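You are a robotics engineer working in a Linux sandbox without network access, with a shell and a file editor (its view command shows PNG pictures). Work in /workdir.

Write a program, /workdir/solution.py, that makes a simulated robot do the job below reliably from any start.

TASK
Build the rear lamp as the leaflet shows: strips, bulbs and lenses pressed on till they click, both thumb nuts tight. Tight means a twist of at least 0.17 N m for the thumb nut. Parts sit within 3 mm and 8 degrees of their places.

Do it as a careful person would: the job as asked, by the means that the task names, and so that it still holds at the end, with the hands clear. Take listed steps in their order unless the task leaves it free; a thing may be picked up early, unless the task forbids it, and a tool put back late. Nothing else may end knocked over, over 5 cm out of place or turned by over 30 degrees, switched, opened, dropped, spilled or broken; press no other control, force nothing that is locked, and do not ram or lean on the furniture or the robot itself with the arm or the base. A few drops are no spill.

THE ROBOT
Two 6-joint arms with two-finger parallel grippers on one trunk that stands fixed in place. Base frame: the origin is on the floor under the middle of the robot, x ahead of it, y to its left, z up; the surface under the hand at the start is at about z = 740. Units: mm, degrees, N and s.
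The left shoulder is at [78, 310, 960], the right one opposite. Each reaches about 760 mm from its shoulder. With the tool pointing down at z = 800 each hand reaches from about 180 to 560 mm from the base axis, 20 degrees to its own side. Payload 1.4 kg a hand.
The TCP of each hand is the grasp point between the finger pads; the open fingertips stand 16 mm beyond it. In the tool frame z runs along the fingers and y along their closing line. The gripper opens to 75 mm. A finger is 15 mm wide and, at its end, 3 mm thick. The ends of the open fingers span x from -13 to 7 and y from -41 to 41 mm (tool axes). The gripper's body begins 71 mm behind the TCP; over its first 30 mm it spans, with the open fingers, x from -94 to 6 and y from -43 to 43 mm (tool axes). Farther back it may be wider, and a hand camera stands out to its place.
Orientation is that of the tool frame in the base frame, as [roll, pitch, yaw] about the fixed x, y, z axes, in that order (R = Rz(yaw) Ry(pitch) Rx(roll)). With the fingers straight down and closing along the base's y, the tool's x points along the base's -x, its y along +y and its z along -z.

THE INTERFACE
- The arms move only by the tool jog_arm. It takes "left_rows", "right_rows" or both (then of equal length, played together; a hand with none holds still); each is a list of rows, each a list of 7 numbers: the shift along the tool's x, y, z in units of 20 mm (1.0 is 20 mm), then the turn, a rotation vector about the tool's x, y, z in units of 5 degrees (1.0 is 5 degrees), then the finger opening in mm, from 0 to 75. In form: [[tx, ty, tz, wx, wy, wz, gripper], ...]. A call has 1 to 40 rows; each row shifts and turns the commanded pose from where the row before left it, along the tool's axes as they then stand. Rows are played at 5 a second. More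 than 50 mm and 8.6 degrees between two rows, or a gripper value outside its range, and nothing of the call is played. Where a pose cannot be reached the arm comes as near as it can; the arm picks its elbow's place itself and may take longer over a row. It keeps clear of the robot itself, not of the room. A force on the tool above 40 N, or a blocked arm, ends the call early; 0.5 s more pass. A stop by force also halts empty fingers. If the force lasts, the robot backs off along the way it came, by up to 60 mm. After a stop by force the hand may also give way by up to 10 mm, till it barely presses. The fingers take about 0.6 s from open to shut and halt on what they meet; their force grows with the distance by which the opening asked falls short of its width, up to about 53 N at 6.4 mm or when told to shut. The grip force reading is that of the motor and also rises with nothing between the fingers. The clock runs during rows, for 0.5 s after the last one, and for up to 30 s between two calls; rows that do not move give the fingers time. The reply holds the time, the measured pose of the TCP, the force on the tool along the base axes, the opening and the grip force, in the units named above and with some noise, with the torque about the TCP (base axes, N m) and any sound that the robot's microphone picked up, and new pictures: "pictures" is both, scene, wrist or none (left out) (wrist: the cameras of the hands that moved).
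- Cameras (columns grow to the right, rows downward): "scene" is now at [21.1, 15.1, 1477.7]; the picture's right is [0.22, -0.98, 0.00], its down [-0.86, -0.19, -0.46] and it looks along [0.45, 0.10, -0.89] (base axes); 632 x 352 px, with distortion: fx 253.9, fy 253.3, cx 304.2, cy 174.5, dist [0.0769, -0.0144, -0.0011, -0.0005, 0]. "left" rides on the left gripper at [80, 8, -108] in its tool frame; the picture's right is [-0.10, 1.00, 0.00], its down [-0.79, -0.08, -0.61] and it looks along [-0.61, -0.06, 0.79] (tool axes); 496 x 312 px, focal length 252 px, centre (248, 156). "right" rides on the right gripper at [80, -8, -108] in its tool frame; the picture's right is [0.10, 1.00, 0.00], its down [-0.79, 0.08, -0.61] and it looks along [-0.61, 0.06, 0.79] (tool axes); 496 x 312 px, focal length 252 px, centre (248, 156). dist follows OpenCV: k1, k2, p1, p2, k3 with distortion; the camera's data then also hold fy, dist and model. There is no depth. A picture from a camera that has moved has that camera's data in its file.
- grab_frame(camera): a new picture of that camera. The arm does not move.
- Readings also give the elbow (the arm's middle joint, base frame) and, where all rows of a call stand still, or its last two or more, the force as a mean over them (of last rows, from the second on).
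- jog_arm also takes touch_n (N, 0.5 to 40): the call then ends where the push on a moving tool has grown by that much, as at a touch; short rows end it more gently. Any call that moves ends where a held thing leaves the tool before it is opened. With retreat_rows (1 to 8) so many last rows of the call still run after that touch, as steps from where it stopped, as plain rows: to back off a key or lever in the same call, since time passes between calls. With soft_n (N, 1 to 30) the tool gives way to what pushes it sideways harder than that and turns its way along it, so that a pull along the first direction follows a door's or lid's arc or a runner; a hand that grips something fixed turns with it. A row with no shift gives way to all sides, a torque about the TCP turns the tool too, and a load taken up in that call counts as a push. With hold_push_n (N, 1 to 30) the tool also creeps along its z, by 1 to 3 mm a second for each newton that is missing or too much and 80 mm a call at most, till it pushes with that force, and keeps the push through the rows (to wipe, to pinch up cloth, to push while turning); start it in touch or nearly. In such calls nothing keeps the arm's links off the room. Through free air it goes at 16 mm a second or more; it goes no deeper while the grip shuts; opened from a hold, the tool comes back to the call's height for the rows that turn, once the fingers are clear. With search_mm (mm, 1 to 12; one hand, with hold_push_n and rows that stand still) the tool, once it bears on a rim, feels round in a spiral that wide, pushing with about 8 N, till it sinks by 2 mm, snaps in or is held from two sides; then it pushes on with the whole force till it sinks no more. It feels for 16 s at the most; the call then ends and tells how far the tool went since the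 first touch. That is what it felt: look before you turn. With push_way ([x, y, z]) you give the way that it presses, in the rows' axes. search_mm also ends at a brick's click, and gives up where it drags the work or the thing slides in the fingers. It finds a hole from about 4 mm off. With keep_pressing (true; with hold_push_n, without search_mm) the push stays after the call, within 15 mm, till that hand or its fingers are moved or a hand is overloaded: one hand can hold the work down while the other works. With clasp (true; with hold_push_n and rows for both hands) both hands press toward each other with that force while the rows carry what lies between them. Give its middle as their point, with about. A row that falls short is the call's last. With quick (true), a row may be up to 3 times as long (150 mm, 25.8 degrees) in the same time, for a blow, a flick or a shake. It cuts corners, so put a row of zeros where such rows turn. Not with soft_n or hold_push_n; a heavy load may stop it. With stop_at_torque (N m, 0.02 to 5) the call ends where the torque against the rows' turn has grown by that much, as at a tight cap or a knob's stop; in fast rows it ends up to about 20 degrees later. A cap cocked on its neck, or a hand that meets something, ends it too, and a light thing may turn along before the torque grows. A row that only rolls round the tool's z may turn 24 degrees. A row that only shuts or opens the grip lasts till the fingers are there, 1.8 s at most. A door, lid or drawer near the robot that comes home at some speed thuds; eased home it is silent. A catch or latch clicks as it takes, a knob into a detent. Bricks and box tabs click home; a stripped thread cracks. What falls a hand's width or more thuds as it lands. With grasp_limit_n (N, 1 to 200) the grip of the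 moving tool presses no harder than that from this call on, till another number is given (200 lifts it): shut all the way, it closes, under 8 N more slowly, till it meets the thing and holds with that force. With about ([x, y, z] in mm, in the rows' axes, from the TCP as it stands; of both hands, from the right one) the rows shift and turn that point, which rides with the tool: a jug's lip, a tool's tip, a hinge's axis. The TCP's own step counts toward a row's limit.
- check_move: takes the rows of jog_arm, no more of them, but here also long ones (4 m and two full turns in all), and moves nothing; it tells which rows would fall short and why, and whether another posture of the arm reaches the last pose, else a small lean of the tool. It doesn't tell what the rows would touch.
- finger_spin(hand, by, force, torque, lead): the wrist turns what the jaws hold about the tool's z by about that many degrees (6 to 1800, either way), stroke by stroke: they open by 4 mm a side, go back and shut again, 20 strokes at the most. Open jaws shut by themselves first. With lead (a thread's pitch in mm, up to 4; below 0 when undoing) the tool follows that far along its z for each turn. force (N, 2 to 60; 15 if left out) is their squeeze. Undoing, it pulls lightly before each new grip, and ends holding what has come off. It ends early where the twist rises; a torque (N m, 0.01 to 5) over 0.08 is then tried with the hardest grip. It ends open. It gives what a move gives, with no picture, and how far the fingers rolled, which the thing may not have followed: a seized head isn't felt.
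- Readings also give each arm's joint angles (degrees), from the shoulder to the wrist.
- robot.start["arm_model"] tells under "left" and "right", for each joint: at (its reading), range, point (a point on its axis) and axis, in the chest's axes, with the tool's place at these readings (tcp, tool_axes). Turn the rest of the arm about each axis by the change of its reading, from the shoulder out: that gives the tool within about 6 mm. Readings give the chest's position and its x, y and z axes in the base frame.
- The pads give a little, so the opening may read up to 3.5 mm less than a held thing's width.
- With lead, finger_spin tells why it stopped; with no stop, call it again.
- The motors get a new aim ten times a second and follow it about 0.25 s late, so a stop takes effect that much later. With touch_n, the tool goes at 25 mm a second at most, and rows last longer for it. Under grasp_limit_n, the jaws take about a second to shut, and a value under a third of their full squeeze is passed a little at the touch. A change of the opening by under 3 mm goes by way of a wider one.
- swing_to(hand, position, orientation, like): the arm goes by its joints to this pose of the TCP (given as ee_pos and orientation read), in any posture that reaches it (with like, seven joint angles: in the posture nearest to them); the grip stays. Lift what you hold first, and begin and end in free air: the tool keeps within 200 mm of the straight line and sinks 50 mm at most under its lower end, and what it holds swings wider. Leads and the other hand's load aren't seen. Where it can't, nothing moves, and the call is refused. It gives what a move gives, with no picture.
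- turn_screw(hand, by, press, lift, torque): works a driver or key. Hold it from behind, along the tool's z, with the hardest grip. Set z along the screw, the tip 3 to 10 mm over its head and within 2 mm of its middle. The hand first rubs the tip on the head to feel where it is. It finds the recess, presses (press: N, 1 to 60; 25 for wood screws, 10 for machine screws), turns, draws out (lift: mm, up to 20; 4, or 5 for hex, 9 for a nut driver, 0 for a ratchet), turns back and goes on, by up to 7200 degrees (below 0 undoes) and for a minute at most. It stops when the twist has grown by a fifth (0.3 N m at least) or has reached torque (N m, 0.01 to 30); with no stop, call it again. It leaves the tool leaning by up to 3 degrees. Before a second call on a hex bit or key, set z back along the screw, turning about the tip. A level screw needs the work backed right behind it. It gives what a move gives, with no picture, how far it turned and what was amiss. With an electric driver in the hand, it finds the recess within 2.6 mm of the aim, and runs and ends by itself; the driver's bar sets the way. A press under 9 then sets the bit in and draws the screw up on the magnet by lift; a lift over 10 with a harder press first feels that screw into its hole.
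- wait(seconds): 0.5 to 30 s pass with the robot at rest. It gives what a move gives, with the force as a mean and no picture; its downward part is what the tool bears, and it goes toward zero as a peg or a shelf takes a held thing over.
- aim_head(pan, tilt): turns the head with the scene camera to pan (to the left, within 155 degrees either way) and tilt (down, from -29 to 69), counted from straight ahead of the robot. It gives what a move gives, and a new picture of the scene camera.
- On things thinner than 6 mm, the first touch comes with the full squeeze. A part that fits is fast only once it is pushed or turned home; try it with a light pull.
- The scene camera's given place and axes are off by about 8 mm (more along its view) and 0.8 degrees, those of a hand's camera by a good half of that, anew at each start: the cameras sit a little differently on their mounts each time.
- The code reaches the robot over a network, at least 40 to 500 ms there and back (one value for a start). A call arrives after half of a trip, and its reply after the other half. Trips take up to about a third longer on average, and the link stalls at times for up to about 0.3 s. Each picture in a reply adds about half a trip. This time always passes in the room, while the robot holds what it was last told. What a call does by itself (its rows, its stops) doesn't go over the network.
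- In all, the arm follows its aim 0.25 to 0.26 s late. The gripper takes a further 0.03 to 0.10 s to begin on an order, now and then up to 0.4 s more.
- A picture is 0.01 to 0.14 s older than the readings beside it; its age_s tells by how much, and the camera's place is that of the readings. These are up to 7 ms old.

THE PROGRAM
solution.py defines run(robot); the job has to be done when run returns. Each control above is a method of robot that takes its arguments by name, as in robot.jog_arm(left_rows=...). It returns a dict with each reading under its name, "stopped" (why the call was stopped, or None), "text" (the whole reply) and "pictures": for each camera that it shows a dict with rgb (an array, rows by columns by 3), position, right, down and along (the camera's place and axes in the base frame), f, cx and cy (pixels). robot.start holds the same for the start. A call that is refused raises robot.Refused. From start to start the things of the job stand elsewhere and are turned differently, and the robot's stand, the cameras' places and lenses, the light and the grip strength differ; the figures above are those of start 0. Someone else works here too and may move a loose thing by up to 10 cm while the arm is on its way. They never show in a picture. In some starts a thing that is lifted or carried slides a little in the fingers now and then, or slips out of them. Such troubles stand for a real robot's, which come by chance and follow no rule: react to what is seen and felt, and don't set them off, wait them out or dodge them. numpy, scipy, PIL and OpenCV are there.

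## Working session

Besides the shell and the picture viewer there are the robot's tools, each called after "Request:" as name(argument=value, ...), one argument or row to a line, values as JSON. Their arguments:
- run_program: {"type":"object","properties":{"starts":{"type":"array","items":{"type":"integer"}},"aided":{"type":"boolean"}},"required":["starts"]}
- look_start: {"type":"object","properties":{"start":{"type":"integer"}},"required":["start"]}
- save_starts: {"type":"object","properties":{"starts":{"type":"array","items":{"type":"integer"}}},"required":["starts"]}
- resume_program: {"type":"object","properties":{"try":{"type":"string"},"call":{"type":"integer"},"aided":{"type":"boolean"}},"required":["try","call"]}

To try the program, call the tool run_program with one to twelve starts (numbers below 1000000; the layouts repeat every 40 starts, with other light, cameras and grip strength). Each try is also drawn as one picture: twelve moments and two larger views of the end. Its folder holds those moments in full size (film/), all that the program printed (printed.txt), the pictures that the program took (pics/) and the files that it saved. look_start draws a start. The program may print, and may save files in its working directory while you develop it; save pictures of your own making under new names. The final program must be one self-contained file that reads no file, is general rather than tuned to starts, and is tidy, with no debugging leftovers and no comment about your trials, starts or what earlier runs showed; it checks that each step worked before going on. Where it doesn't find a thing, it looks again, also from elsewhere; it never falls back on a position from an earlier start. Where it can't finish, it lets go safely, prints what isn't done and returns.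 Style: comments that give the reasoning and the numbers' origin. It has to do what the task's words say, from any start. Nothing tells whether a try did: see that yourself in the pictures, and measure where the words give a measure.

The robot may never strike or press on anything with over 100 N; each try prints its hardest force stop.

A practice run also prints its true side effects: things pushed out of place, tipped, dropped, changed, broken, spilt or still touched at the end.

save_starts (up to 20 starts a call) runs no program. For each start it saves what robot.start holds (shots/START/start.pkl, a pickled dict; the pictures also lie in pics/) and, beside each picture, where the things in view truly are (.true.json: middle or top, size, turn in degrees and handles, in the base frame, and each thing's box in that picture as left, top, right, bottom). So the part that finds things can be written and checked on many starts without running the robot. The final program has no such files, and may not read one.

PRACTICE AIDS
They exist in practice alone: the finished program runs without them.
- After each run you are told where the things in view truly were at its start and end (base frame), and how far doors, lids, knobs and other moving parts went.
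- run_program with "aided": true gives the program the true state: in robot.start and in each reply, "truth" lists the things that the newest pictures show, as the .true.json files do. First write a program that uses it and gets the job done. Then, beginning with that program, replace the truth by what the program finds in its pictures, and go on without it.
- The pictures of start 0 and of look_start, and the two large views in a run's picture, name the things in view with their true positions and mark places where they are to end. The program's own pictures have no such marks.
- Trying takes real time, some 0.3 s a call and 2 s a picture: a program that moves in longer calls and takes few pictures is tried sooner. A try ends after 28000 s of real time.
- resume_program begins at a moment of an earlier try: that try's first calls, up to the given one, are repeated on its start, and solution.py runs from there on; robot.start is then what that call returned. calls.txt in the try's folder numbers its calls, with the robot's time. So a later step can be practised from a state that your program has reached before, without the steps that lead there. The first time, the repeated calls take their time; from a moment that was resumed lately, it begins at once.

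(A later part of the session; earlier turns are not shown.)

```bash
cd /workdir && cat src/30_vision.py src/40_filter.py
```

```text
# ---------------------------------------------------------------- pictures

def ramp(x, low, high):
    return np.clip((x - low) / (high - low), 0, 1)


def blur(image, sigma):
    return cv2.GaussianBlur(image, (0, 0), sigma)


class View:
    """One picture. free marks the pixels that show something else than the gripper."""

    def __init__(self, picture):
        self.rgb = picture["rgb"].astype(np.float32)
        self.focal = np.array([picture["f"], picture.get("fy", picture["f"])])
        self.centre = np.array([picture["cx"], picture["cy"]]) - .5
        self.distortion = picture.get("dist")
        axes = np.linalg.svd(np.c_[picture["right"], picture["down"], picture["along"]])
        self.given = pose(picture["position"], axes[0] @ axes[2])
        self.free = np.ones(self.rgb.shape[:2], np.uint8)
        smooth = blur(self.rgb, .8)
        self.slope = [cv2.Scharr(smooth, cv2.CV_32F, *d) / 32 for d in ((1, 0), (0, 1))]
        self.tints = {}

    def pixels(self, points):
        u = points[..., :2] / np.maximum(points[..., 2:], 1.)
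        if self.distortion is not None:
            k1, k2, p1, p2, k3 = self.distortion
            x, y = u[..., 0], u[..., 1]
            r = np.minimum(x * x + y * y, 3)
            u = np.stack([x * k + 2 * p1 * x * y + p2 * (r + 2 * x * x),
                          y * k + p1 * (r + 2 * y * y) + 2 * p2 * x * y], -1)
        return u * self.focal + self.centre

    @staticmethod
    def sample(image, pixels):
        """The image's values at an array of pixels; zero outside of it."""
        flat = np.clip(pixels.reshape(-1, 2), -9, 9999).astype(np.float32)
        padded = np.resize(flat, (len(flat) // 1024 + 1, 1024, 2))
        values = cv2.remap(image, padded, None, cv2.INTER_LINEAR)
        return values.reshape(-1, *image.shape[2:])[:len(flat)].reshape(pixels.shape[:-1] + image.shape[2:])

    def paint(self, mask, lumps, value, grow):
        """Draws convex point sets, given in the camera's frame."""
        for lump in lumps:
            front, back = lump[lump[:, 2] > 10, None], lump[lump[:, 2] <= 10]
            if len(front):      # what lies behind the camera is cut off
                cuts = front + (back - front) * (front[..., 2:] - 10) / (front - back)[..., 2:]
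                lump = np.vstack([front[:, 0], cuts.reshape(-1, 3)])
                hull = cv2.convexHull(np.round(self.pixels(lump)).astype(np.int32))
                cv2.fillConvexPoly(mask, hull, value)
                cv2.polylines(mask, [hull], True, value, 2 * grow + 1)

    def find_tints(self, bare, tone):
        """Rates each pixel for each colour class, against the bare table around it.

        bare marks where the table may show; tone is the table's (red, blue) over green, as
        logarithms. Ratios of colours don't change in shadows, and the local table colour
        takes out the camera's colour cast. Returns the tone as found in this picture.
        """
        log = np.log(blur(self.rgb, .8) + 6)
        look = np.dstack([log[..., 0] - log[..., 1], log[..., 2] - log[..., 1], log.mean(2)])
        for reach in (.1, .06, .04):
            table = bare & (norm(look[..., :2] - tone, axis=2) < reach) & (look[..., 2] > 3.9)
            if table.sum() > 1500:
                tone = np.median(look[table][:, :2], 0)
        level = np.median(look[table][:, 2]) if table.sum() > 1500 else 4.8
        sums = np.dstack([look * table[..., None], table]).astype(np.float32)
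        sums = cv2.resize(blur(cv2.resize(sums, None, fx=.25, fy=.25, interpolation=cv2.INTER_AREA), 4),
                          table.shape[::-1]) + 1e-3 * np.array([*tone, level, 1], np.float32)
        red, blue, light = np.moveaxis(look - sums[..., :3] / sums[..., 3:], 2, 0)
        coloured = ramp(red, .2, .45)
        yellow = ramp(-blue / np.maximum(red, .1), .35, .65)
        grey = ramp(blue - .3 * red, .025, .085) * (1 - coloured)
        dark = ramp(-light, .45, .8)
        odd = np.maximum(ramp(np.hypot(red, blue), .03, .09), ramp(abs(light), .12, .35))
        self.tints = {"red": coloured * (1 - yellow), "orange": coloured * yellow,
                      "dark": grey * dark, "white": grey * (1 - dark), "grey": grey, "table": 1 - odd}
        return tone

    def outline(self, shape, M, free):
        """A shape's edges in view at pose M in the camera's frame: edges, pixels, outward normals."""
        edges = shape.visible(inv(M)[:3, 3])
        points = put(M, edges[:, :3])
        at = self.pixels(points)
        first, second = edges[:, 3:6], edges[:, 6:9]
        tangent = np.cross(first, second)
        facing = ((inv(M)[:3, 3] - edges[:, :3]) * second).sum(1)[:, None] > 0
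        outward = np.where(facing, np.cross(second, tangent), np.cross(tangent, first))
        run, out = (self.pixels(points + .1 * d @ M[:3, :3].T) - at for d in (tangent, outward))
        normals = run[:, ::-1] * (1, -1) / (norm(run, axis=1)[:, None] + 1e-12)
        normals *= np.sign((normals * out).sum(1))[:, None]
        seen = (self.sample(free, at) > 0) & (points[:, 2] > 30)
        return edges[seen], at[seen], normals[seen]

    def contrast(self, pixels, normals, change):
        """The strength of an edge of the expected way and colour at these pixels (edge, trial, 2)."""
        gx, gy = (self.sample(s, pixels) for s in self.slope)
        nx, ny = normals[:, 0, None, None], normals[:, 1, None, None]
        across, askew = gx * nx + gy * ny, gx * ny - gy * nx
        known = change.any(1)[:, None]
        strength = np.where(known, -(across * change[:, None]).sum(2), norm(across, axis=2))
        return strength - .5 * np.where(known, abs((askew * change[:, None]).sum(2)), norm(askew, axis=2))

    def nearest_edges(self, at, normals, change, reach, least):
        """Looks along each normal for an edge of the picture: its distance, and whether there is one."""
        steps = np.arange(-reach, reach + .01, .5)
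        strength = self.contrast(at[:, None] + steps[:, None] * normals[:, None], normals, change)
        before, middle, after = strength[:, :-2], strength[:, 1:-1], strength[:, 2:]
        peak = (middle > before) & (middle >= after) & (middle > least * 1.73)
        best = (peak * np.sqrt(abs(middle)) * np.exp(-.5 * (steps[1:-1] / reach) ** 2)).argmax(1)
        pick = np.arange(len(at)), best
        fine = .25 * (before - after)[pick] / np.minimum((before - 2 * middle + after)[pick], -1e-6)
        return steps[1:-1][best] + fine, peak[pick]

    def sweep(self, shape, M, prior, free):
        """Slides a shape's outline over all places that the prior allows.

        Returns the step to the best one, and by how many pixels the outline may still be off.
        """
        edges, at, normals = (a[::len(a) // 120 + 1] for a in self.outline(shape, M, free))
        if len(edges) < 8:
            return np.zeros(6), 0
        J = slopes(lambda d: self.pixels(put(M @ step(d), edges[:, :3])), 6)
        G = J.mean(0)
        C = G @ prior @ G.T + .3 * np.eye(2)
        gain = prior @ G.T @ np.linalg.inv(C)
        variances, axes = np.linalg.eigh(C)
        trials = grid(*(np.linspace(-4, 4, 1 + 2 * int(min(4 * v ** .5, 22))) for v in variances), [0])[:, :2]
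        trials = trials[norm(trials, axis=1) <= 4]
        steps = (trials * variances ** .5) @ axes.T @ gain.T
        strength = self.contrast(at[:, None] + np.einsum("npk,tk->ntp", J, steps), normals, edges[:, 9:12])
        score = np.average(np.sqrt(np.clip(strength, 0, 16)), 0, edges[:, 13]) - .012 * (trials ** 2).sum(1)
        rest = np.einsum("npk,kl,npl->n", J, prior - gain @ G @ prior, J)
        return steps[score.argmax()], np.sqrt(rest.mean() + max(variances[1] / 200, .3))

    def fit(self, shape, M, prior, free, reaches=(3, 2, 2), worth=20, least=1.2, start=np.zeros(6)):
        """Moves a shape from pose M till its outline lies on the picture's edges.

        prior is the covariance of that step. Neighbouring edge points err alike, so all
        together count for no more than worth points of 0.3 px each, and a seventh unknown
        lets the whole outline swell or shrink, as blur and sharpening make it do.
        Returns the step, its covariance, the share of the outline found, and its length.
        """
        x = np.r_[start, 0.]
        stiffness = np.diag(np.full(7, 1 / .25 ** 2))
        stiffness[:6, :6] = np.linalg.inv(prior)
        for reach in reaches:
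            now = M @ step(x)
            edges, at, normals = self.outline(shape, now, free)
            if len(edges) < 8:
                return np.zeros(6), prior, 0., 0
            distance, found = self.nearest_edges(at, normals, edges[:, 9:12], reach, least)
            J = slopes(lambda d: (self.pixels(put(now @ step(d), edges[:, :3])) * normals).sum(1), 6)
            J = np.c_[J, np.ones(len(J))]
            wanted = distance + J[:, :6] @ x[:6]
            trust = edges[:, 13] * min(1, worth / len(J)) / .3 ** 2
            for _ in range(4):
                miss = wanted - J @ x
                weight = found * trust / (1 + (3.5 * miss / reach) ** 2) ** 2
                H = stiffness + J.T @ (J * weight[:, None])
                x = np.linalg.solve(H, J.T @ (weight * wanted))
        share = np.average(found & (abs(wanted - J @ x) < .8), weights=np.sqrt(trust))
        return x[:6], np.linalg.inv(H)[:6, :6], share, len(J)

    def match(self, shape, camera, places, yaws, free):
        """How well the colours fit a shape standing at each of many places (1 at best).

        Without yaws the shape is round, and its x axis is turned towards the camera.
        """
        if yaws is None:
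            yaws = heading((camera[:3, 3] - places).T)
        c, s = np.cos(np.radians(yaws))[:, None], np.sin(np.radians(yaws))[:, None]
        score, shown = 0., 1.
        for points, weights in shape.probes:
            x, y, z = points.T
            world = np.stack([c * x - s * y, s * x + c * y, z + 0 * c], -1) + places[:, None]
            at = self.pixels(put(inv(camera), world))
            seen = self.sample(free, at) > 0
            value = self.sample(sum(w * self.tints[t] for t, w in weights.items()), at)
            score = score + (value * seen).sum(1) / np.maximum(seen.sum(1), .4 * len(points))
            shown = np.minimum(shown, seen.mean(1))
        return score * (shown > .15)


# ---------------------------------------------------------------- what is where
# The arms' readings are off by degrees, and the cameras sit askew. One Kalman filter holds
# these errors together with the poses of all things, so that every look at a thing also
# calibrates the arm that looks.

class Filter:
    def __init__(self):
        self.P = np.zeros((0, 0))
        self.owners = []

    def add(self, owner, sigmas):
        """Takes up unknowns; the owner's nudge() gets their corrections."""
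        owner.slots = len(self.P) + np.arange(len(sigmas))
        self.owners.append(owner)
        self.P = np.pad(self.P, (0, len(sigmas)))
        self.fade(owner.slots, sigmas)

    def fade(self, slots, sigmas, keep=0.):
        """Forgets what is known about some unknowns, but for the share to keep."""
        keep = np.broadcast_to(keep, len(slots))
        self.P[slots] *= keep[:, None]
        self.P[:, slots] *= keep
        self.P[slots, slots] += np.square(sigmas) * (1 - keep ** 2)

    def loosen(self, slots, covariance):
        self.P[np.ix_(slots, slots)] += covariance

    def turn(self, slots, T):
        """Follows a turn of the frame that the six unknowns of a pose are counted in."""
        R = np.kron(np.eye(2), T[:3, :3])
        self.P[slots] = R.T @ self.P[slots]
        self.P[:, slots] = self.P[:, slots] @ R

    def spread(self, slots, A):
        return A @ self.P[np.ix_(slots, slots)] @ A.T

    def update(self, slots, A, prior, x, posterior):
        """A fit has narrowed the quantity A @ unknowns from (0, prior) to (x, posterior)."""
        gain = self.P[:, slots] @ A.T @ np.linalg.inv(prior)
        self.P -= gain @ (prior - posterior) @ gain.T
        self.P = (self.P + self.P.T) / 2
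        change = gain @ x
        for owner in self.owners:
            owner.nudge(change[owner.slots])


class Thing:
    """T is its pose in the frame of what it is on: a hand, the housing, or (None) the room."""

    def __init__(self, kind, colour, T):
        self.kind, self.colour, self.T = kind, colour, T
        self.shape = SHAPES[kind, colour]
        self.on = None
        self.round = kind in ROUND      # a bulb counts as round till its blade has been seen
        self.belief = 0.                # grows with each picture that shows it

    @property
    def pose(self):
        return self.on.pose @ self.T if self.on else self.T

    def nudge(self, change):
        self.T = self.T @ step(change)

    def __str__(self):
        return f"{self.colour} {self.kind}" if self.colour else self.kind


class Head:
    """The scene camera. The task gives its error as about 8 mm and 0.8 degrees."""
    SIGMAS = [6, 6, 10, .6, .6, .6]
    RANGE = 1300

    def __init__(self):
        self.name = "scene"
        self.error = np.zeros(6)
        self.tone = np.array([.05, -.17])

    def nudge(self, change):
        self.error += change

    def camera(self, view, change=0.):
        return view.given @ step(self.error + change)


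class Hand:
    """An arm's errors and its camera."""
    # Offsets of the joints, of the arm's foot and of the tool, and the play of the joints.
    PLAY = [.05, .08, .08, .2, .25, .3]
    SIGMAS = [1.5, 1.5, 1.5, 4, 2.5, 3.5] + [4, 4, 4] + [.8, .8, .8, .3, .3, .3] + PLAY
    RANGE = 450     # at this distance a bulb is 10 pixels wide

    def __init__(self, name):
        self.name = name
        self.sign = 1 if name == "left" else -1
        self.error = np.zeros(len(self.SIGMAS))
        self.tone = np.array([.05, -.18])
        # The camera's place and axes as the task gives them.
        self.mount = pose((80, 8 * self.sign, -108),
                          rot((0, 0, 5.7 * self.sign)) @ rot((0, -37.6, 0)) @ rot((0, 0, 90)))
        # The joints are off by degrees, yet in the middle of its work the hand is off by
        # a few mm only: there the foot's offset makes up for them.
        middle = np.array([400, 250 * self.sign, 800])
        q = joints(self.sign, tool_pose(middle))
        self.swing = slopes(lambda d: forward(self.sign, q + d)[:3, 3], 6)

    def nudge(self, change):
        self.error += change

    def true(self, q, change=0.):
        """Where the tool truly is at these joint readings."""
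        error = self.error + change
        T = forward(self.sign, q + error[:6] + error[15:]) @ step(error[9:15])
        return shifted(T, error[6:9] - self.swing @ error[:6])

    def aim(self, T):
        """The joint readings at which the tool truly is at T."""
        error = self.error
        T = shifted(T, self.swing @ error[:6] - error[6:9]) @ inv(step(error[9:15]))
        return joints(self.sign, T) - error[:6] - error[15:]

    def camera(self, view, change=0.):
        return self.true(view.joints, change) @ self.mount

    def find_mount(self, views):
        """Finds the camera's place on the gripper from the fingers' outline at several openings."""
        M = inv(self.mount)
        shapes = [finger_shape(view.opening, self.mount[:3, 3]) for view in views]
        whole = np.pad(np.ones(np.subtract(views[0].free.shape, 4), np.uint8), 2)
        for reaches in ((30, 20, 12, 8), (8, 5, 3), (3, 2, 2)):
            spread, shares = np.diag(np.square([4.5, 4.5, 4.5, .4, .4, .4])), []
            M[:3, :3] = self.mount[:3, :3].T if reaches[0] > 3 else M[:3, :3]
            for view, shape in zip(views, shapes):
                x, after, share, _ = view.fit(shape, M, spread, whole, reaches, 30, 6)
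                M, spread = M @ step(x), after if reaches[0] < 30 else spread
                shares.append(share)
        return inv(M), min(shares)
```

```bash
cd /workdir && cat src/50_world.py src/55_room.py src/60_arm.py
```

```text
def well_seen(camera, places, reach):
    """Whether places lie within reach of a camera, and more than 36 degrees below it."""
    ray = camera[:3, 3] - places
    return (norm(ray, axis=-1) < reach) & (ray[..., 2] > .6 * norm(ray, axis=-1))


def distance(thing, points, filled=False):
    """How far points are from a thing; filled counts its bores as solid."""
    solids = np.array(thing.shape.solids)
    solids[:, 7] -= 1e3 * filled
    return depth(points, np.tile(thing.pose, (len(solids), 1, 1)), solids).min(0)


def overlap(a, b):
    """Whether two things would take up the same room. A bulb may stand in the bezel or the rack."""
    if {a.kind, b.kind} == {"rack", "bulb"} and abs(a.pose[2, 3] - b.pose[2, 3]) > 3:
        return False
    for one, other in ((a, b), (b, a)):
        points = put(other.pose, np.vstack([skin(other), np.zeros(3)]))
        points[:, 2] = one.pose[2, 3] + 3
        if distance(one, points, one.kind != "bezel").min() < -2.5:
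            return True
    return False


class World:
    """The things on the table, and how pictures correct them."""
    STANDING = np.array([15, 15, .3, .15, .15, 6])     # a thing just found: it stands on the table

    def __init__(self):
        self.filter = Filter()
        self.things = []
        self.table = self.leaflet = self.housing = None
        self.last_seen = {}     # where a part of each sort went missing

    def add(self, kind, colour, T):
        thing = Thing(kind, colour, T)
        self.filter.add(thing, self.STANDING)
        self.things.append(thing)
        return thing

    def develop(self, view, eye):
        """Works out a new picture's colour classes."""
        view.eye = eye
        if self.table:
            patches = [put(self.table.T, grid((x, x + 100), (y, y + 100), [0]) * .97)
                       for x in range(-650, 650, 100) for y in range(-350, 350, 100)]
        else:       # most of what lies in front of the left arm is table
            patches = [grid((220, 550), (-100, 600), [TABLE])]
        bare = np.zeros_like(view.free)
        view.paint(bare, [put(inv(eye.camera(view)), patch) for patch in patches], 1, 0)
        eye.tone = view.find_tints(bare * self.unhidden(view, None, [self.leaflet]) > 0, eye.tone)

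    def unhidden(self, view, thing, others=None):
        """The pixels that neither the gripper nor another thing takes up."""
        free = view.free.copy()
        camera = inv(view.eye.camera(view))
        for other in self.things if others is None else others:
            if other and other is not thing and (not thing or other is not thing.on):
                view.paint(free, [put(camera @ other.pose, lump) for lump in other.shape.lumps], 0, 1)
        free[:2] = free[-2:] = free[:, :2] = free[:, -2:] = 0
        return free

    def search(self, view, shape, T, radius, spacing, turns, free):
        """Where near pose T the colours fit a shape best: score, pose. Round shapes have no turns."""
        steps = np.arange(-(radius // spacing), radius // spacing + 1) * spacing
        shifts = grid(steps, steps, [0])
        shifts = shifts[norm(shifts, axis=1) <= radius]
        yaws = [None] if turns is None else [np.full(len(shifts), heading(T[:3, 0]) + turn) for turn in turns]
        scores = np.array([view.match(shape, view.eye.camera(view), T[:3, 3] + shifts, yaw, free) for yaw in yaws])
        turns = np.array([0] if turns is None else turns)
        near = abs(turns - turns[scores.max(1).argmax()]) < 20
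        turn, shift = np.nonzero((scores > scores.max() - .02) & near[:, None])     # the middle of the peak
        return scores.max(), shifted(T, shifts[shift].mean(0)) @ spin(turns[turn].mean())

    def link(self, view, thing):
        """A thing's pose in the camera's frame, the unknowns it depends on, and how it does."""
        eye = view.eye
        if thing.on is eye:
            return inv(eye.mount) @ thing.T, thing.slots, np.eye(6)
        T = thing.pose
        M = inv(eye.camera(view)) @ T
        slots = [eye.slots, thing.slots]
        A = [slopes(lambda d: gap(M, inv(eye.camera(view, d)) @ T), len(eye.slots)), np.eye(6)]
        if thing.on is self.housing:
            slots.append(self.housing.slots)
            A.append(slopes(lambda d: gap(thing.T, step(d) @ thing.T), 6))
        return M, np.concatenate(slots), np.hstack(A)

    def doubt(self, view, thing):
        """By how much a thing may lie off where a picture is expected to show it."""
        return np.sqrt(np.diag(self.filter.spread(*self.link(view, thing)[1:])))

    def observe(self, view, thing, free, start=None, least=.55):
        """Fits a thing's outline and, if enough of it is found, corrects the filter by it.

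        start is a pose near which the colours have shown it.
        """
        M, slots, A = self.link(view, thing)
        prior = self.filter.spread(slots, A) + np.diag(np.square([.1, .1, .1, .05, .05, .05]))
        x, near = np.zeros(6), prior
        if start is not None:
            x = gap(thing.pose, start)
            near = np.linalg.inv(np.linalg.inv(prior) + np.diag([.1, .1, .1, 0, 0, .2]))
        further, rest = view.sweep(thing.shape, M @ step(x), near, free)
        reaches = [*np.round(np.clip(2.5 * rest, 3, 14) * .68 ** np.arange(5)).clip(2), 2]
        x, posterior, share, count = view.fit(thing.shape, M, prior, free, reaches, start=x + further,
                                              worth=60 if thing.kind in ("housing", "bezel") else 20)
        surprise = np.sqrt(x @ np.linalg.solve(prior, x))
        trace("observe", view, thing, x, share, count, surprise)
        if share < least or surprise > 7:
            return False
        self.filter.update(slots, A, prior, x, posterior)
        return True

    def recognise(self, view, kind, colour, T, radius, swing, free, strict=1.):
        """Looks for a part near pose T by its colours, then by its outline.

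        Returns the pose if both fit well enough, else None, and the colours' share of enough.
        """
        shape, (tints, edges) = SHAPES[kind, colour], EVIDENT[kind, colour][1:]
        turns = None if kind in ROUND else np.arange(-swing, swing + 1, 1.5)
        score, T = self.search(view, shape, T, radius, 1.5, turns, free)
        if score < strict * tints:
            return None, score / tints
        M, prior = inv(view.eye.camera(view)) @ T, np.diag(np.square([3, 3, 2, .3, .3, 2]))
        x, _, share, _ = view.fit(shape, M, prior, free, (4, 3, 2, 2), start=view.sweep(shape, M, prior, free)[0])
        trace("recognise", kind, colour, T[:2, 3], score, share)
        return T @ step(x) if share > strict * edges else None, score / tints

    def shown(self, view, shape, T, free):
        """The share of a shape that a picture shows, from near enough and steeply enough above."""
        camera = view.eye.camera(view)
        at = view.pixels(put(inv(camera) @ T, np.vstack([points for points, _ in shape.probes])))
        return (view.sample(free, at) > 0).mean() * well_seen(camera, T[:3, 3], view.eye.RANGE)

    def verify(self, view, thing):
        """Checks that a loose thing is where it was; one that is plainly gone is forgotten."""
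        free = self.unhidden(view, thing)
        shown = self.shown(view, thing.shape, thing.T, free)
        if shown < .3:
            return False
        doubt = self.doubt(view, thing)
        T, score = self.recognise(view, thing.kind, thing.colour, thing.T, min(3 * doubt[:2].max() + 3, 30),
                                  1.5 * round(min(2 * doubt[5], 9)), free, .85)
        found = T is not None and self.observe(view, thing, free, T, least=.4)
        if found:
            thing.belief = min(thing.belief + 1, 4)
        elif shown > .6 or score < .4:
            thing.belief -= 4 if score < .6 and thing.kind != "rack" else .5    # the rack is table-coloured
        if thing.belief <= 0:
            trace("forget", str(thing), thing.T[:2, 3], shown, score)
            self.things.remove(thing)
            self.last_seen[thing.kind, thing.colour] = thing.T[:3, 3]
        return found

    def loose(self):
        return [thing for thing in self.things if (thing.kind, thing.colour) in EVIDENT and not thing.on]

    def count(self, kind, colour):
        return sum((thing.kind, thing.colour) == (kind, colour) for thing in self.things)

    def discover(self, view, kind, colour):
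        """Finds more parts of one sort. Each takes the place of smaller ones, as they may be bits of it."""
        shape, camera, sorts = SHAPES[kind, colour], view.eye.camera(view), list(EVIDENT)
        smaller = [thing for thing in self.loose() if sorts.index((thing.kind, thing.colour)) > sorts.index((kind, colour))]
        free = self.unhidden(view, None, [thing for thing in self.things if thing not in smaller])
        spacing = 3 if kind in ROUND else 6
        places = put(self.table.T, grid(*(np.arange(-half, half, spacing) for half in TABLE_HALF), [0]))
        places = places[well_seen(camera, places, view.eye.RANGE)]
        # Only where a few of a shape's own points show the right colours is the whole of it tried.
        points, weights = shape.probes[0]
        tint = free * sum(weight * view.tints[name] for name, weight in weights.items())
        tint = cv2.dilate(tint, np.ones((9, 9))) if kind == "cup" else tint
        places = places[view.sample(tint, view.pixels(put(inv(camera), places + points[:, 2].mean() * UP))) > .3]
        for rack in self.things:
            if (rack.kind, kind) == ("rack", "bulb"):
                places[:, 2] += 6 * (distance(rack, places + 3 * UP) < 0)
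        yaws = [0] if kind in ROUND else np.arange(0, 180, 10 if kind == "strip" else 5)
        scores = np.array([view.match(shape, camera, places, None if kind in ROUND else np.full(len(places), yaw), free)
                           for yaw in yaws]) if len(places) else np.zeros((1, 0))
        best = scores.max(0)
        while best.max(initial=0) > .8 * EVIDENT[kind, colour][1]:
            guess = Thing(kind, colour, pose(places[best.argmax()], (0, 0, yaws[scores[:, best.argmax()].argmax()])))
            best[distance(guess, places + 3 * UP, True) < (9 if kind in ROUND else 30)] = 0
            if self.shown(view, shape, guess.T, free) < .65:
                continue
            guess.T = self.recognise(view, kind, colour, guess.T, 6, 7.5, free)[0]
            if guess.T is None:
                continue
            in_the_way = [thing for thing in self.things if thing is not self.table and overlap(thing, guess)]
            if all(thing in smaller for thing in in_the_way):
                self.things = [thing for thing in self.things if thing not in in_the_way]
                thing = self.add(kind, colour, pose((*guess.T[:2, 3], round((guess.T[2, 3] - TABLE) / 6) * 6 + TABLE),
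                                                    (0, 0, heading(guess.T[:3, 0]))))
                thing.belief = 1
                self.observe(view, thing, free, least=.4)
                trace("discover", str(thing), thing.T[:3, 3], [str(t) for t in in_the_way])

    def scan(self, view, thorough=False):
        """Takes in all that a picture shows of the housing and the loose things; returns those seen."""
        self.observe(view, self.housing, self.unhidden(view, self.housing))
        seen = [thing for thing in sorted(self.loose(), key=lambda thing: -thing.belief) if self.verify(view, thing)]
        for (kind, colour), (number, _, _) in EVIDENT.items():
            if thorough or self.count(kind, colour) < number:
                self.discover(view, kind, colour)
        return seen


# ---------------------------------------------------------------- keeping clear

def depth(points, frames, solids):
    """Distance from each point to each solid, which stands in its own frame: (solid, point)."""
    local = (points - frames[:, None, :3, 3]) @ frames[:, :3, :3] - solids[:, None, :3]
    out = abs(local) - solids[:, None, 3:6]
    flat = norm(np.maximum(out[..., :2], 0), axis=2) + np.minimum(out[..., :2].max(2), 0)
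    side = np.maximum(flat - solids[:, 6:7], solids[:, 7:8] - flat)
    return np.hypot(np.maximum(side, 0), np.maximum(out[..., 2], 0)) + np.minimum(np.maximum(side, out[..., 2]), 0)


def balls(points, radius):
    return np.c_[points, np.full(len(points), radius)]


def gripper_balls(opening):
    """Balls that cover the fingers, the gripper's body, the wrist and the camera (tool frame)."""
    finger = []
    for z, far, thickness in ((16, -4.4, 2.6), (9, -10.6, 3.8), (1.5, -17.3, 5.1), (-12, -29.6, 7.4),
                              (-25, -41.5, 13), (-40, -52, 19)):
        finger += [(x, opening / 2 + y, z) for x in (6.5, 0, far / 2) for y in (0, thickness)]
        finger.append((far, opening / 2 + 1, z))
    side = np.vstack([balls(finger, 0), balls(grid((-48, -27, -6), [opening / 2 + 13], [-64]), 16),
                      balls(grid((-78, -44, -10), (12, 36), [-87]), 20)])
    return np.vstack([side, side * (1, -1, 1, 1), balls([(-44, 0, -120), (-44, 0, -160)], 40),
                      balls([(25, 0, -104), (55, 0, -112)], 16), balls(grid([87], (-18, 0, 18), [-118]), 12),
                      balls(grid([70], (-12, 12), [-124]), 18)])


def link_balls(frames):
    """Balls that cover forearm and upper arm."""
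    shoulder_joint, elbow, wrist, centre = (f[:3, 3] for f in frames[:4])
    return balls([centre, *np.linspace(wrist, elbow, 6), *np.linspace(elbow, shoulder_joint, 6)[1:3]], 52)


def skin(thing):
    """Points on a thing's outside, in its own frame."""
    return np.vstack([circle(radius, z + h * side, 8, (x, y)) if radius else
                      grid(x + a * np.linspace(-1, 1, 5), (y - b, y + b), [z + h * side])
                      for x, y, z, a, b, h, radius, _ in thing.shape.solids for side in (-1, 1)])


class Room:
    """The obstacles for one arm, as things stand."""

    def __init__(self, world, arm, but=(), alone=False):
        self.arm = arm
        placed = [(thing.pose, s) for thing in sorted(world.things, key=lambda t: t is not world.table)
                  if thing.on is not arm and thing not in but for s in thing.shape.solids]
        placed.append((np.eye(4), solid(TABLE, PLATE[:, 2].max(), PLATE.max(0)[:2])))
        placed.append((np.eye(4), solid(TABLE, 1500, radius=60)))       # the head's mast
        for x, y, z, r in arm.other.balls(arm.other.aim(arm.other.home) if alone else arm.other.q):
            if r > 20:
                placed.append((np.eye(4), solid(z - r, z + r, radius=r + 10, at=(x, y))))
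        self.frames, self.solids = (np.array(column) for column in zip(*placed))
        self.foot = np.eye(4)[None], np.array([solid(TABLE, 1010, radius=62, at=shoulder(arm.sign)[:2])])

    def clearance(self, q, opening=None, empty=False):
        """The least distance from the arm at these joint readings, with its load, to anything."""
        body = self.arm.balls(q, opening, empty)
        hand = body[9:]
        return min((depth(body[:, :3], self.frames, self.solids) - body[:, 3]).min(),
                   (depth(hand[:, :3], *self.foot) - hand[:, 3]).min())

    def lifted(self, T, height, pull):
        """Joint readings for a pose raised to a height, and drawn in by pull or as far as need be."""
        inwards = along(heading(shoulder(self.arm.sign) - T[:3, 3]))
        return self.arm.aim(self.arm.near(shifted(T, inwards * pull + UP * max(height - T[2, 3], 0))))

    def route(self, goal, opening, margin=18):
        """Joint readings that lead to the goal: straight if that is clear, else over the top."""
        arm, best = self.arm, (-np.inf, None)
        start = arm.q
        margin = min(margin, *(self.clearance(q, opening) - 2 for q in (start, goal)))
        detours = [None] + [(h, pull) for pull in (0, 70, -70, 160) for h in (830, 860, 900, 950, 1020, 1100)]
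        for detour in detours:
            vias = [self.lifted(arm.true(q), *detour) for q in (start, goal)] if detour else []
            stops = [start, *vias, goal]
            path = [q for a, b in zip(stops, stops[1:]) for q in between(arm.sign, a, b, 15, 5)]
            least = np.inf
            for q in path:
                least = min(least, self.clearance(q, opening))
                if least < best[0]:
                    break
            if least >= margin:
                return stops[1:]
            best = max(best, (least, stops[1:]), key=lambda b: b[0])
        if best[0] < min(margin, 4):
            raise Trouble("no clear way for the arm")
        return best[1]


# ---------------------------------------------------------------- the arms

class Trouble(Exception):
    """A step didn't work out."""


def between(sign, a, b, mm, degrees):
    """Joint angles from a (left out) to b, so that the tool moves by no more than this each time."""
    count = 1
    while True:
        path = np.linspace(a, b, count + 1)
        poses = [forward(sign, q) for q in path]
        steps = np.array([gap(A, B) for A, B in zip(poses, poses[1:])])
        over = max(norm(steps[:, :3], axis=1).max() / mm, norm(steps[:, 3:], axis=1).max() / degrees)
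        if over <= 1:
            return list(path[1:])
        count = max(count + 1, int(count * over))


class Link:
    """The robot and its latest reply."""

    def __init__(self, robot):
        self.robot, self.reply = robot, robot.start
        self.clicks = 0

    def call(self, name, **arguments):
        self.reply = getattr(self.robot, name)(**arguments)
        self.clicks += self.reply["text"].count("snap")
        return self.reply


class Arm(Hand):
    """Moves one arm. Poses are true ones; joint angles are as they read."""

    def __init__(self, name, link, world):
        super().__init__(name)
        self.link, self.world = link, world
        self.other = self.held = None
        self.home = self.polar(85, 220, 980) if self.sign > 0 else self.polar(0, 230, 1000, 0, 10)
        self.asked = 75.            # the opening last asked for
        self.sent = self.last_look = self.q     # sent: the joint readings last commanded
        world.filter.add(self, self.SIGMAS)

    def reading(self, what):
        return self.link.reply[f"{self.name}_{what}"]

    @property
    def q(self):
        roll, pitch, yaw = self.reading("orientation")
        return joints(self.sign, pose(self.reading("ee_pos"),
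                                      rot((0, 0, yaw)) @ rot((0, pitch, 0)) @ rot((roll, 0, 0))))

    @property
    def pose(self):
        return self.true(self.q)

    @property
    def opening(self):
        return self.reading("opening")

    @property
    def push(self):
        """How hard the tool bears down; to be read after rows that stand still."""
        return self.link.reply.get(f"{self.name}_mean force", self.reading("force"))[2]

    def polar(self, azimuth, radius, z, turn=0, tilt=0):
        """A tool pose given from the arm's foot."""
        return tool_pose((*(shoulder(self.sign) + radius * along(azimuth))[:2], z), azimuth + turn, tilt)

    def near(self, T):
        """A pose, drawn in towards the arm's foot or pushed out as far as is needed to reach it."""
        inwards = along(heading(shoulder(self.sign) - T[:3, 3]))
        for by in sorted(range(-200, 200, 4), key=abs):
            if joint_room(self.aim(shifted(T, by * inwards))) > 1:
                return shifted(T, by * inwards)
        return T

    def balls(self, q, opening=None, empty=False):
        """Balls that cover the arm and what it holds."""
        hand = gripper_balls(self.opening if opening is None else opening)
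        if self.held and not empty:
            hand = np.vstack([hand, balls(put(self.held.T, skin(self.held)), 0)])
        hand[:, :3] = put(self.true(q), hand[:, :3])
        links = link_balls(chain(self.sign, q + self.error[:6]))
        links[:, :3] -= self.swing @ self.error[:6]
        return np.vstack([links, hand])

    def play(self, path, opening=None, still=0, look=False, touching=False, **how):
        """Moves through joint readings, a row each. Returns whether nothing cut that short."""
        self.asked = self.asked if opening is None else float(np.clip(opening, 0, 75))
        stops = [self.sent, *path]
        poses = [forward(self.sign, q) for q in stops]
        steps = [gap(A, B) for A, B in zip(poses, poses[1:])] + [np.zeros(6)] * max(still, look)
        rows = [[*map(float, x / (20, 20, 20, 5, 5, 5)), self.asked] for x in steps]
        for first in range(0, len(rows), 40):
            shown = {"pictures": "wrist"} if look and first + 40 >= len(rows) else {}
            reply = self.link.call("jog_arm", **{f"{self.name}_rows": rows[first:first + 40]}, **shown, **how)
            if reply["stopped"] or "out of reach" in reply["text"]:
                self.sent = self.q
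                return False
        self.sent = stops[-1]
        if path and not touching:
            # Rows are relative, and the command can't be read. In free air the tool rests
            # within about 1 mm of it, so the readings keep its estimate from drifting.
            off = norm(gap(poses[-1], forward(self.sign, self.q))[:3])
            self.sent = self.sent + (self.q - self.sent) * np.clip(off / 3 - .3, .3, .9)
        return True

    def line(self, T, opening=None, mm=20, degrees=6, **how):
        """Moves the tool straight to a pose."""
        start = self.true(self.sent)
        x = gap(start, T)
        count = int(max(norm(x[:3]) / mm, norm(x[3:]) / degrees)) + 1
        return self.play([self.aim(start @ step(x * (i + 1) / count)) for i in range(count)], opening, **how)

    def travel(self, T, opening=None, look=False):
        """Moves to a pose through free air."""
        wide = self.opening if self.held or opening is None else max(opening, self.opening)
        stops = [self.sent, *Room(self.world, self).route(self.aim(T), wide)]
        mm = 30 if self.held else 45
        path = [q for a, b in zip(stops, stops[1:]) for q in between(self.sign, a, b, mm, 8)]
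        if not self.play(path, opening, look=look):
            raise Trouble(f"the {self.name} arm was stopped on its way")

    def view(self):
        """The picture of the latest reply, or a new one."""
        if self.name not in self.link.reply["pictures"]:
            self.play([], look=True)
        view = View(self.link.reply["pictures"][self.name])
        view.joints, view.opening = self.q, self.opening
        fingers = finger_shape(view.opening, self.mount[:3, 3])
        view.inner = np.pad(view.free[2:-2, 2:-2], 2)   # the fingers hide nothing that lies between them
        view.paint(view.free, [put(inv(self.mount), lump) for lump in fingers.lumps], 0, 2)
        view.paint(view.inner, [put(inv(self.mount), fingers.lumps[-1])], 0, 2)
        other = [PLATE, *arm_lumps(self.other.sign, self.other.q)]
        view.paint(view.free, [put(inv(self.camera(view)), lump) for lump in other], 0, 4)
        # The play of a joint is new once it has moved by a few degrees.
        keep = .95 * np.exp(-abs(view.joints - self.last_look) / 4)
        self.world.filter.fade(self.slots[15:], self.PLAY, keep)
        self.error[15:] *= keep
        self.last_look = view.joints
        self.world.develop(view, self)
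        return view
```

```bash
cd /workdir && cat src/65_planning.py src/70_handling.py
```

```text
# ---------------------------------------------------------------- how to hold a part

PINCH = pose((0, 0, 10))        # the spot between the pads that holds a part: 6 mm from their tips


class Kind:
    """How a kind of part is handled.

    It is width wide at the points where it is pinched with squeeze, and top high; the
    fingertips stay above foot. On its way to its seat it is free of everything while it is
    more than clear above it, and it has found its way in once it is lower than caught. There
    it is pushed with up to firm, which is about twice what it takes to make it click.
    """

    def __init__(self, width, points, top, foot, squeeze, clear, caught, firm=6, clicks=False, tilt=0):
        self.width, self.points, self.top, self.foot, self.squeeze = width, points, top, foot, squeeze
        self.clear, self.caught, self.firm, self.clicks, self.tilt = clear, caught, firm, clicks, tilt
        self.open = min(width + 14, 75)

    def hold(self, point, turn, tilt):
        """The tool's pose in the part's frame."""
        T = tool_pose(point, turn, tilt) @ inv(PINCH)
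        return raised(T, max(self.foot - put(T, FINGER[2:5])[:, 2].min(), 0))

    def straddle(self, hold):
        """How far the fingers have to draw back till they are clear of the part."""
        return min((self.top + 4 - put(hold, (0, 0, 16))[2]) / max(-hold[2, 2], .1), self.width / 2 + 16)


KINDS = {"strip": Kind(24, [(0, 0, 11.5)], 14, 8, 50, clear=4.5, caught=2.5, firm=9, clicks=True),
         "cup": Kind(43, [(0, 0, 10.5)], 15, 3, 30, clear=9.6, caught=4),
         # From a slanting grip the hand's camera sees the bulb's blade.
         "bulb": Kind(17.3, [(0, 0, 25.5)], 34, 17, 40, clear=10, caught=4, firm=12, clicks=True, tilt=30),
         "lens": Kind(52, [(0, 0, 27)], 40, 6, 45, clear=17, caught=6, firm=26, clicks=True),
         "bezel": Kind(64, [(-37, 0, 8.5), (37, 0, 8.5)], 9, 2.5, 50, clear=37, caught=4),
         "nut": Kind(22.5, [(0, 0, 11.5)], 15, 5, 25, clear=14, caught=0)}


def backed(T, by):
    """A tool pose drawn back along the fingers."""
    return T @ pose((0, 0, -by))


def alike(part, T):
    """The poses in which a part looks and fits as it does at T."""
    if part.round:
        return [T @ spin(turn) for turn in range(0, 360, 15)]
    return [T, T @ spin(180)]


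class Planner:
    """Chooses arm and grip for a part, and a spot to regrip it at if one grip won't do."""

    def __init__(self, world, arms, part):
        self.world, self.arms, self.part, self.kind = world, arms, part, KINDS[part.kind]
        self.rooms = {arm: Room(world, arm, [part], alone=True) for arm in arms}

    def effort(self, arm, T, hold, opening, rise, margin=1):
        """How awkward it is to hold the part at T, to raise it, and to draw the fingers back.

        It is inf if that can't be done.
        """
        tool = T @ hold
        readings = [arm.aim(T) for T in (tool, backed(tool, self.kind.straddle(hold)), raised(tool, rise))]
        room = min(map(joint_room, readings))
        if room < 1.5 + margin:
            return np.inf
        least = np.inf
        for q in [*readings, arm.aim(arm.near(backed(tool, 50)))]:
            least = min(least, self.rooms[arm].clearance(q, opening, empty=True))
            if least < margin:
                return np.inf
        return abs(readings[0][5]) / 90 + 4 / room + 1 / np.clip(least, .5, 4)

    def holds(self, T):
        """Ways to take the part where it lies at T: (effort, arm, tool pose in the part's frame)."""
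        kind, found = self.kind, []
        turns = range(0, 360, 15) if self.part.kind in ROUND else (0, 180)
        for tilt in (20, 30, 40, 47) if kind.tilt else (0, 10, 20, 30, 40, 47):
            for hold in (kind.hold(point, turn, tilt) for point in kind.points for turn in turns):
                for arm in self.arms:
                    effort = self.effort(arm, T, hold, kind.open, 5)
                    if effort < np.inf:
                        found.append((effort + abs(tilt - kind.tilt) / 20, arm, hold))
        return sorted(found, key=lambda way: way[0])

    def placing(self, arm, hold, poses, rise, margin=1):
        """Of several poses, the one that the part is best brought to in this grip: effort, pose."""
        return min(((self.effort(arm, T, hold, self.kind.width + 8, rise, margin), T) for T in poses),
                   key=lambda way: way[0], default=(np.inf, None))

    def direct(self, T, seat):
        """The best grip that takes the part from T to its seat: (effort, arm, hold), or None."""
        ways, known = [], {}
        for effort, arm, hold in self.holds(T):
            # For a round part the turn of the grip makes no difference at the seat.
            key = (arm, round(lean(hold))) if self.part.round else len(known)
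            if key not in known:
                known[key] = self.placing(arm, hold, alike(self.part, seat), self.kind.clear + 5)[0]
            if known[key] < np.inf:
                ways.append((effort + known[key], arm, hold))
        return min(ways, key=lambda way: way[0], default=None)

    def spots(self, seat):
        """Free poses on the table, place by place; first where both the part and its seat are handy."""
        places = grid(range(200, 660, 25), range(-400, 750, 25), [TABLE])
        room = self.rooms[self.arms[0]]
        around = room.frames[1:], room.solids[1:]       # all but the table top
        free = depth(places + 3 * UP, *around).min(0) - self.kind.width / 2

        def stretch(points, arm):
            return abs(norm((points - shoulder(arm.sign))[..., :2], axis=-1) - 350)

        here = self.part.pose
        giver, taker = (min(self.arms, key=lambda arm: stretch(T[:3, 3], arm)) for T in (here, seat))
        cost = (np.maximum(stretch(places, giver), stretch(places, taker)) - 2 * np.minimum(free, 45)
                + .1 * norm(places - here[:3, 3], axis=1))
        outline = skin(self.part)
        for place in places[free > 14][cost[free > 14].argsort()]:
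            poses = [pose(place, (0, 0, turn)) for turn in range(0, 360, 15)]
            yield [T for T in poses if (self.part.kind in ROUND or depth(put(T, outline), *around).min() > 10)
                   and (abs(put(inv(self.world.table.T) @ T, outline)[:, :2]) < TABLE_HALF - 25).all()]

    def relay(self, ways, seat):
        """A grip out of ways, and a pose on the table from which the part can go to its seat."""
        for poses, _ in zip(self.spots(seat), range(80)):
            for _, arm, hold in ways[:4]:
                efforts = [self.effort(arm, T, hold, self.kind.width + 8, 20) for T in poses]
                for i in np.argsort(efforts)[:1 if self.part.round else 6]:
                    if efforts[i] < np.inf and self.direct(poses[i], seat):
                        return arm, hold, poses[i]
        raise Trouble(f"no way found to bring the {self.part} to its seat")


# ---------------------------------------------------------------- handling parts

FLEX = .15      # mm by which a newton bends the arm without showing in its readings


def seen_from(T, frame, sigmas):
    """The covariance of a pose T that errs by these amounts along and about the axes of frame."""
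    A = slopes(lambda d: gap(T, frame @ step(d) @ inv(frame) @ T), 6)
    return A @ np.diag(np.square(sigmas)) @ A.T


class Handling:
    def rest(self, thing, on, T, covariance):
        thing.on, thing.T = on, T
        self.world.filter.fade(thing.slots, np.zeros(6))
        self.world.filter.loosen(thing.slots, covariance)

    def look(self, arm, *things):
        """Takes in a picture: the housing, which tells where the hand is, then these things."""
        view, world = arm.view(), self.world
        found = []
        for thing in (world.housing, *things):
            free = view.inner if thing.on is arm else world.unhidden(view, thing)
            found.append(world.observe(view, thing, free))
        return found

    def take_turn(self, arm):
        if norm(arm.other.q - arm.other.aim(arm.other.home)) > 10:
            arm.other.travel(arm.other.home)

    def watch(self, arm, part, hold):
        """Looks at a part on the way to it: someone may have moved it, or put something beside it."""
        before = part.pose
        seen = part in self.world.scan(arm.view())
        if part not in self.world.things or apart(before, part.pose) > 15:
            raise Trouble(f"the {part} isn't where it was")
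        if Planner(self.world, [arm], part).effort(arm, part.pose, hold, KINDS[part.kind].open, 5, -1) == np.inf:
            raise Trouble(f"the fingers have no room at the {part}")
        return seen

    def pick(self, arm, part, hold):
        """Takes a part; hold is the tool's pose in the part's frame."""
        kind = KINDS[part.kind]
        self.take_turn(arm)
        arm.travel(arm.near(backed(part.pose @ hold, 60)), kind.open, look=True)
        seen = self.watch(arm, part, hold)
        arm.line(backed(part.pose @ hold, kind.straddle(hold) + 4), look=True)
        if not (self.watch(arm, part, hold) or seen):
            raise Trouble(f"the {part} doesn't show clearly")
        arm.line(part.pose @ hold, mm=8, still=2)
        trace("at grip", gap(part.pose @ hold, arm.pose))
        arm.play([], 0, still=2, grasp_limit_n=kind.squeeze)
        if abs(arm.opening - kind.width + 1) > 4:
            raise Trouble(f"the fingers missed the {part}")
        T = inv(arm.pose) @ part.pose
        T[1, 3] -= put(T, put(hold, PINCH[:3, 3]))[1]       # the jaws centre it
        arm.held = part
        self.rest(part, arm, T, seen_from(T, PINCH, [1.5, .3, 1.8, .3, 1, 2]))
        tool = raised(arm.pose, 13)     # straight up first: a bulb may stand in the rack
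        arm.line(tool, mm=7)
        arm.line(arm.near(backed(raised(tool, 10), 12)), mm=12)

    def let_go(self, arm, on, T, sigmas):
        """Opens the fingers a little, so that they brush nothing, and draws them back."""
        part = arm.held
        kind, tool = KINDS[part.kind], arm.pose
        straddle = kind.straddle(inv(part.T))
        arm.play([], kind.width + 8, still=3)
        arm.held = None
        self.rest(part, on, T, np.diag(np.square(sigmas)))
        arm.line(backed(tool, straddle), mm=10)
        arm.line(arm.near(backed(tool, 50)), look=True)
        return self.look(arm, part)[1]

    def height(self, arm, T):
        """How high the held part is above pose T."""
        return arm.held.pose[2, 3] - T[2, 3] + FLEX * arm.push

    def lower(self, arm, T, height, caught, firm):
        """Lowers the held part towards pose T from this height above it, feeling its way.

        The arm is a spring of about 2 N/mm, so short steps keep the push small. It ends at
        a click, or at a push of firm; of 5 N only, while the part is higher than caught.
        """
        part, clicks, lead = arm.held, self.link.clicks, np.zeros(3)
        while True:
            height -= 4
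            if height > caught - 4:     # friction leaves the tool a little beside its command
                lead[:2] = np.clip(lead[:2] + .5 * (T - part.pose)[:2, 3], -2, 2)
            arm.line(shifted(T, lead + height * UP) @ inv(part.T), mm=2.1, still=3, touching=True)
            trace("lower", height, gap(T, part.pose), arm.push)
            limit = firm if self.height(arm, T) < caught else 5
            if self.link.clicks > clicks or arm.push > limit or height < -8 - firm / 1.5:
                return

    def ease(self, arm):
        """Takes the push off, where the tool is."""
        arm.play([arm.aim(raised(arm.pose, .3))], still=1, touching=True)

    def set_down(self, arm, T):
        part = arm.held
        arm.travel(raised(T, 20) @ inv(part.T), look=True)
        self.look(arm, part)
        arm.line(raised(T, 3) @ inv(part.T), mm=8, still=3)
        self.lower(arm, T, 3, 4, 3)
        self.ease(arm)
        here = pose((*part.pose[:2, 3], T[2, 3]), (0, 0, heading(part.pose[:3, 0])))
        self.let_go(arm, None, here, [2, 2, .3, .15, .15, 3])

    def find_blade(self, arm):
        """Holds a bulb over the dark housing, and finds which way its blade points."""
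        world, bulb = self.world, arm.held
        spot = world.housing.T @ pose((0, FRAMES[0][1] + 6, DECK + 14))
        _, T = Planner(world, [arm], bulb).placing(arm, inv(bulb.T), alike(bulb, spot), 0)
        arm.travel(T @ inv(bulb.T), look=True)
        view = arm.view()
        world.observe(view, world.housing, world.unhidden(view, world.housing))
        bulb.shape, bulb.round = SHAPES["bladed", bulb.colour], False
        world.filter.loosen(bulb.slots, np.diag([0, 0, 0, 0, 0, 25]))
        M, slots, A = world.link(view, bulb)
        prior = world.filter.spread(slots, A)
        fits = {turn: view.fit(bulb.shape, M @ spin(turn), prior, view.inner, (3, 2, 2), least=3)
                for turn in range(0, 180, 10)}
        turn = max(fits, key=lambda turn: fits[turn][2])
        trace("blade", turn, np.array([f[2] for f in fits.values()]), fits[turn][0])
        bulb.T = bulb.T @ spin(turn + fits[turn][0][5])
        world.filter.turn(bulb.slots, spin(turn))
        return world.observe(view, bulb, view.inner)

    def feel(self, arm, push):
        """Has the hand feel round for the way in, and push on."""
        if arm.play([], still=3, touching=True, hold_push_n=push, search_mm=4):
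            arm.sent = arm.aim(raised(arm.pose, -arm.push / 2))     # the command is left below the tool

    def regrip(self, arm, higher):
        part, T = arm.held, arm.held.pose
        self.ease(arm)
        arm.play([], KINDS[part.kind].width + 6, still=2, touching=True)
        arm.line(raised(arm.pose, higher), touching=True)
        arm.play([], 0, still=2, touching=True)
        part.T = inv(arm.pose) @ T

    def press(self, arm, T):
        """Puts the held part into its seat at T, from just above it. Returns whether it is in."""
        part, clicks = arm.held, self.link.clicks
        kind = KINDS[part.kind]

        def done():
            return self.link.clicks > clicks if kind.clicks else self.height(arm, T) < kind.caught

        self.lower(arm, T, kind.clear + 2, kind.caught, kind.firm)
        if not done():
            self.feel(arm, kind.firm)
            trace("felt", gap(T, part.pose), arm.push, done())
        if not done() and part.kind == "strip" and put(inv(T) @ arm.pose, (0, 0, 16))[2] + FLEX * arm.push < 7.5:
            self.regrip(arm, 3.5)       # the fingertips may stand on the frame
            self.lower(arm, T, part.pose[2, 3] - T[2, 3], 9, kind.firm)
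        return done()

    def insert(self, arm, seat):
        """Brings the held part to its seat, given in the housing's frame, and lets go of it."""
        part, housing = arm.held, self.world.housing
        kind = KINDS[part.kind]
        arm.travel(arm.near(raised(housing.T @ seat, max(kind.clear, 20) + 22) @ inv(part.T)), look=True)
        self.look(arm, part)
        for twist in (0, 0, 5, -5, 10, -10) if part.kind == "bulb" else (0, 0, 0, 0):
            arm.line(raised(housing.T @ seat @ spin(twist), kind.clear + 5) @ inv(part.T), mm=10, look=True)
            self.look(arm, part)
            compare(self, part, seat)
            target = housing.T @ seat @ spin(twist)
            arm.line(raised(target, kind.clear + 2) @ inv(part.T), still=3)
            done = self.press(arm, target)
            self.ease(arm)
            # Pushing may shift the housing, and the part in the fingers.
            self.world.filter.loosen(housing.slots, np.diag(np.square([.5, .5, 0, 0, 0, .15])))
            if done:
                self.let_go(arm, housing, seat, [.5, .5, .3, .3, .3, 1])
                return
            self.world.filter.loosen(part.slots, seen_from(part.T, PINCH, [1, .1, 1.5, .2, 3, 1]))
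            arm.line(raised(arm.pose, kind.clear + 5 - self.height(arm, target)), mm=6, touching=True)
        raise Trouble(f"the {part} doesn't go in")

    def bring(self, part, seat):
        """Gets a part into a hand that can take it to its seat; returns the arm and the seat's best turn."""
        world = self.world
        for _ in range(4):
            planner, goal = Planner(world, self.arms, part), world.housing.T @ seat
            way = planner.direct(part.pose, goal)
            arm, hold = way[1:] if way else planner.relay(planner.holds(part.pose), goal)[:2]
            trace("plan", str(part), arm.name, "direct" if way else "relay", 180 - lean(hold), part.pose[:3, 3])
            self.pick(arm, part, hold)
            if way and part.kind == "bulb":
                self.find_blade(arm)
            planner = Planner(world, self.arms, part)
            effort, T = planner.placing(arm, inv(part.T), alike(part, goal), planner.kind.clear + 5, -1)
            if effort < np.inf and (way or part.kind != "bulb"):
                return arm, inv(world.housing.T) @ T
            self.set_down(arm, planner.relay([(0, arm, inv(part.T))], goal)[2])
        raise Trouble(f"no grip on the {part} suits its seat")
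```

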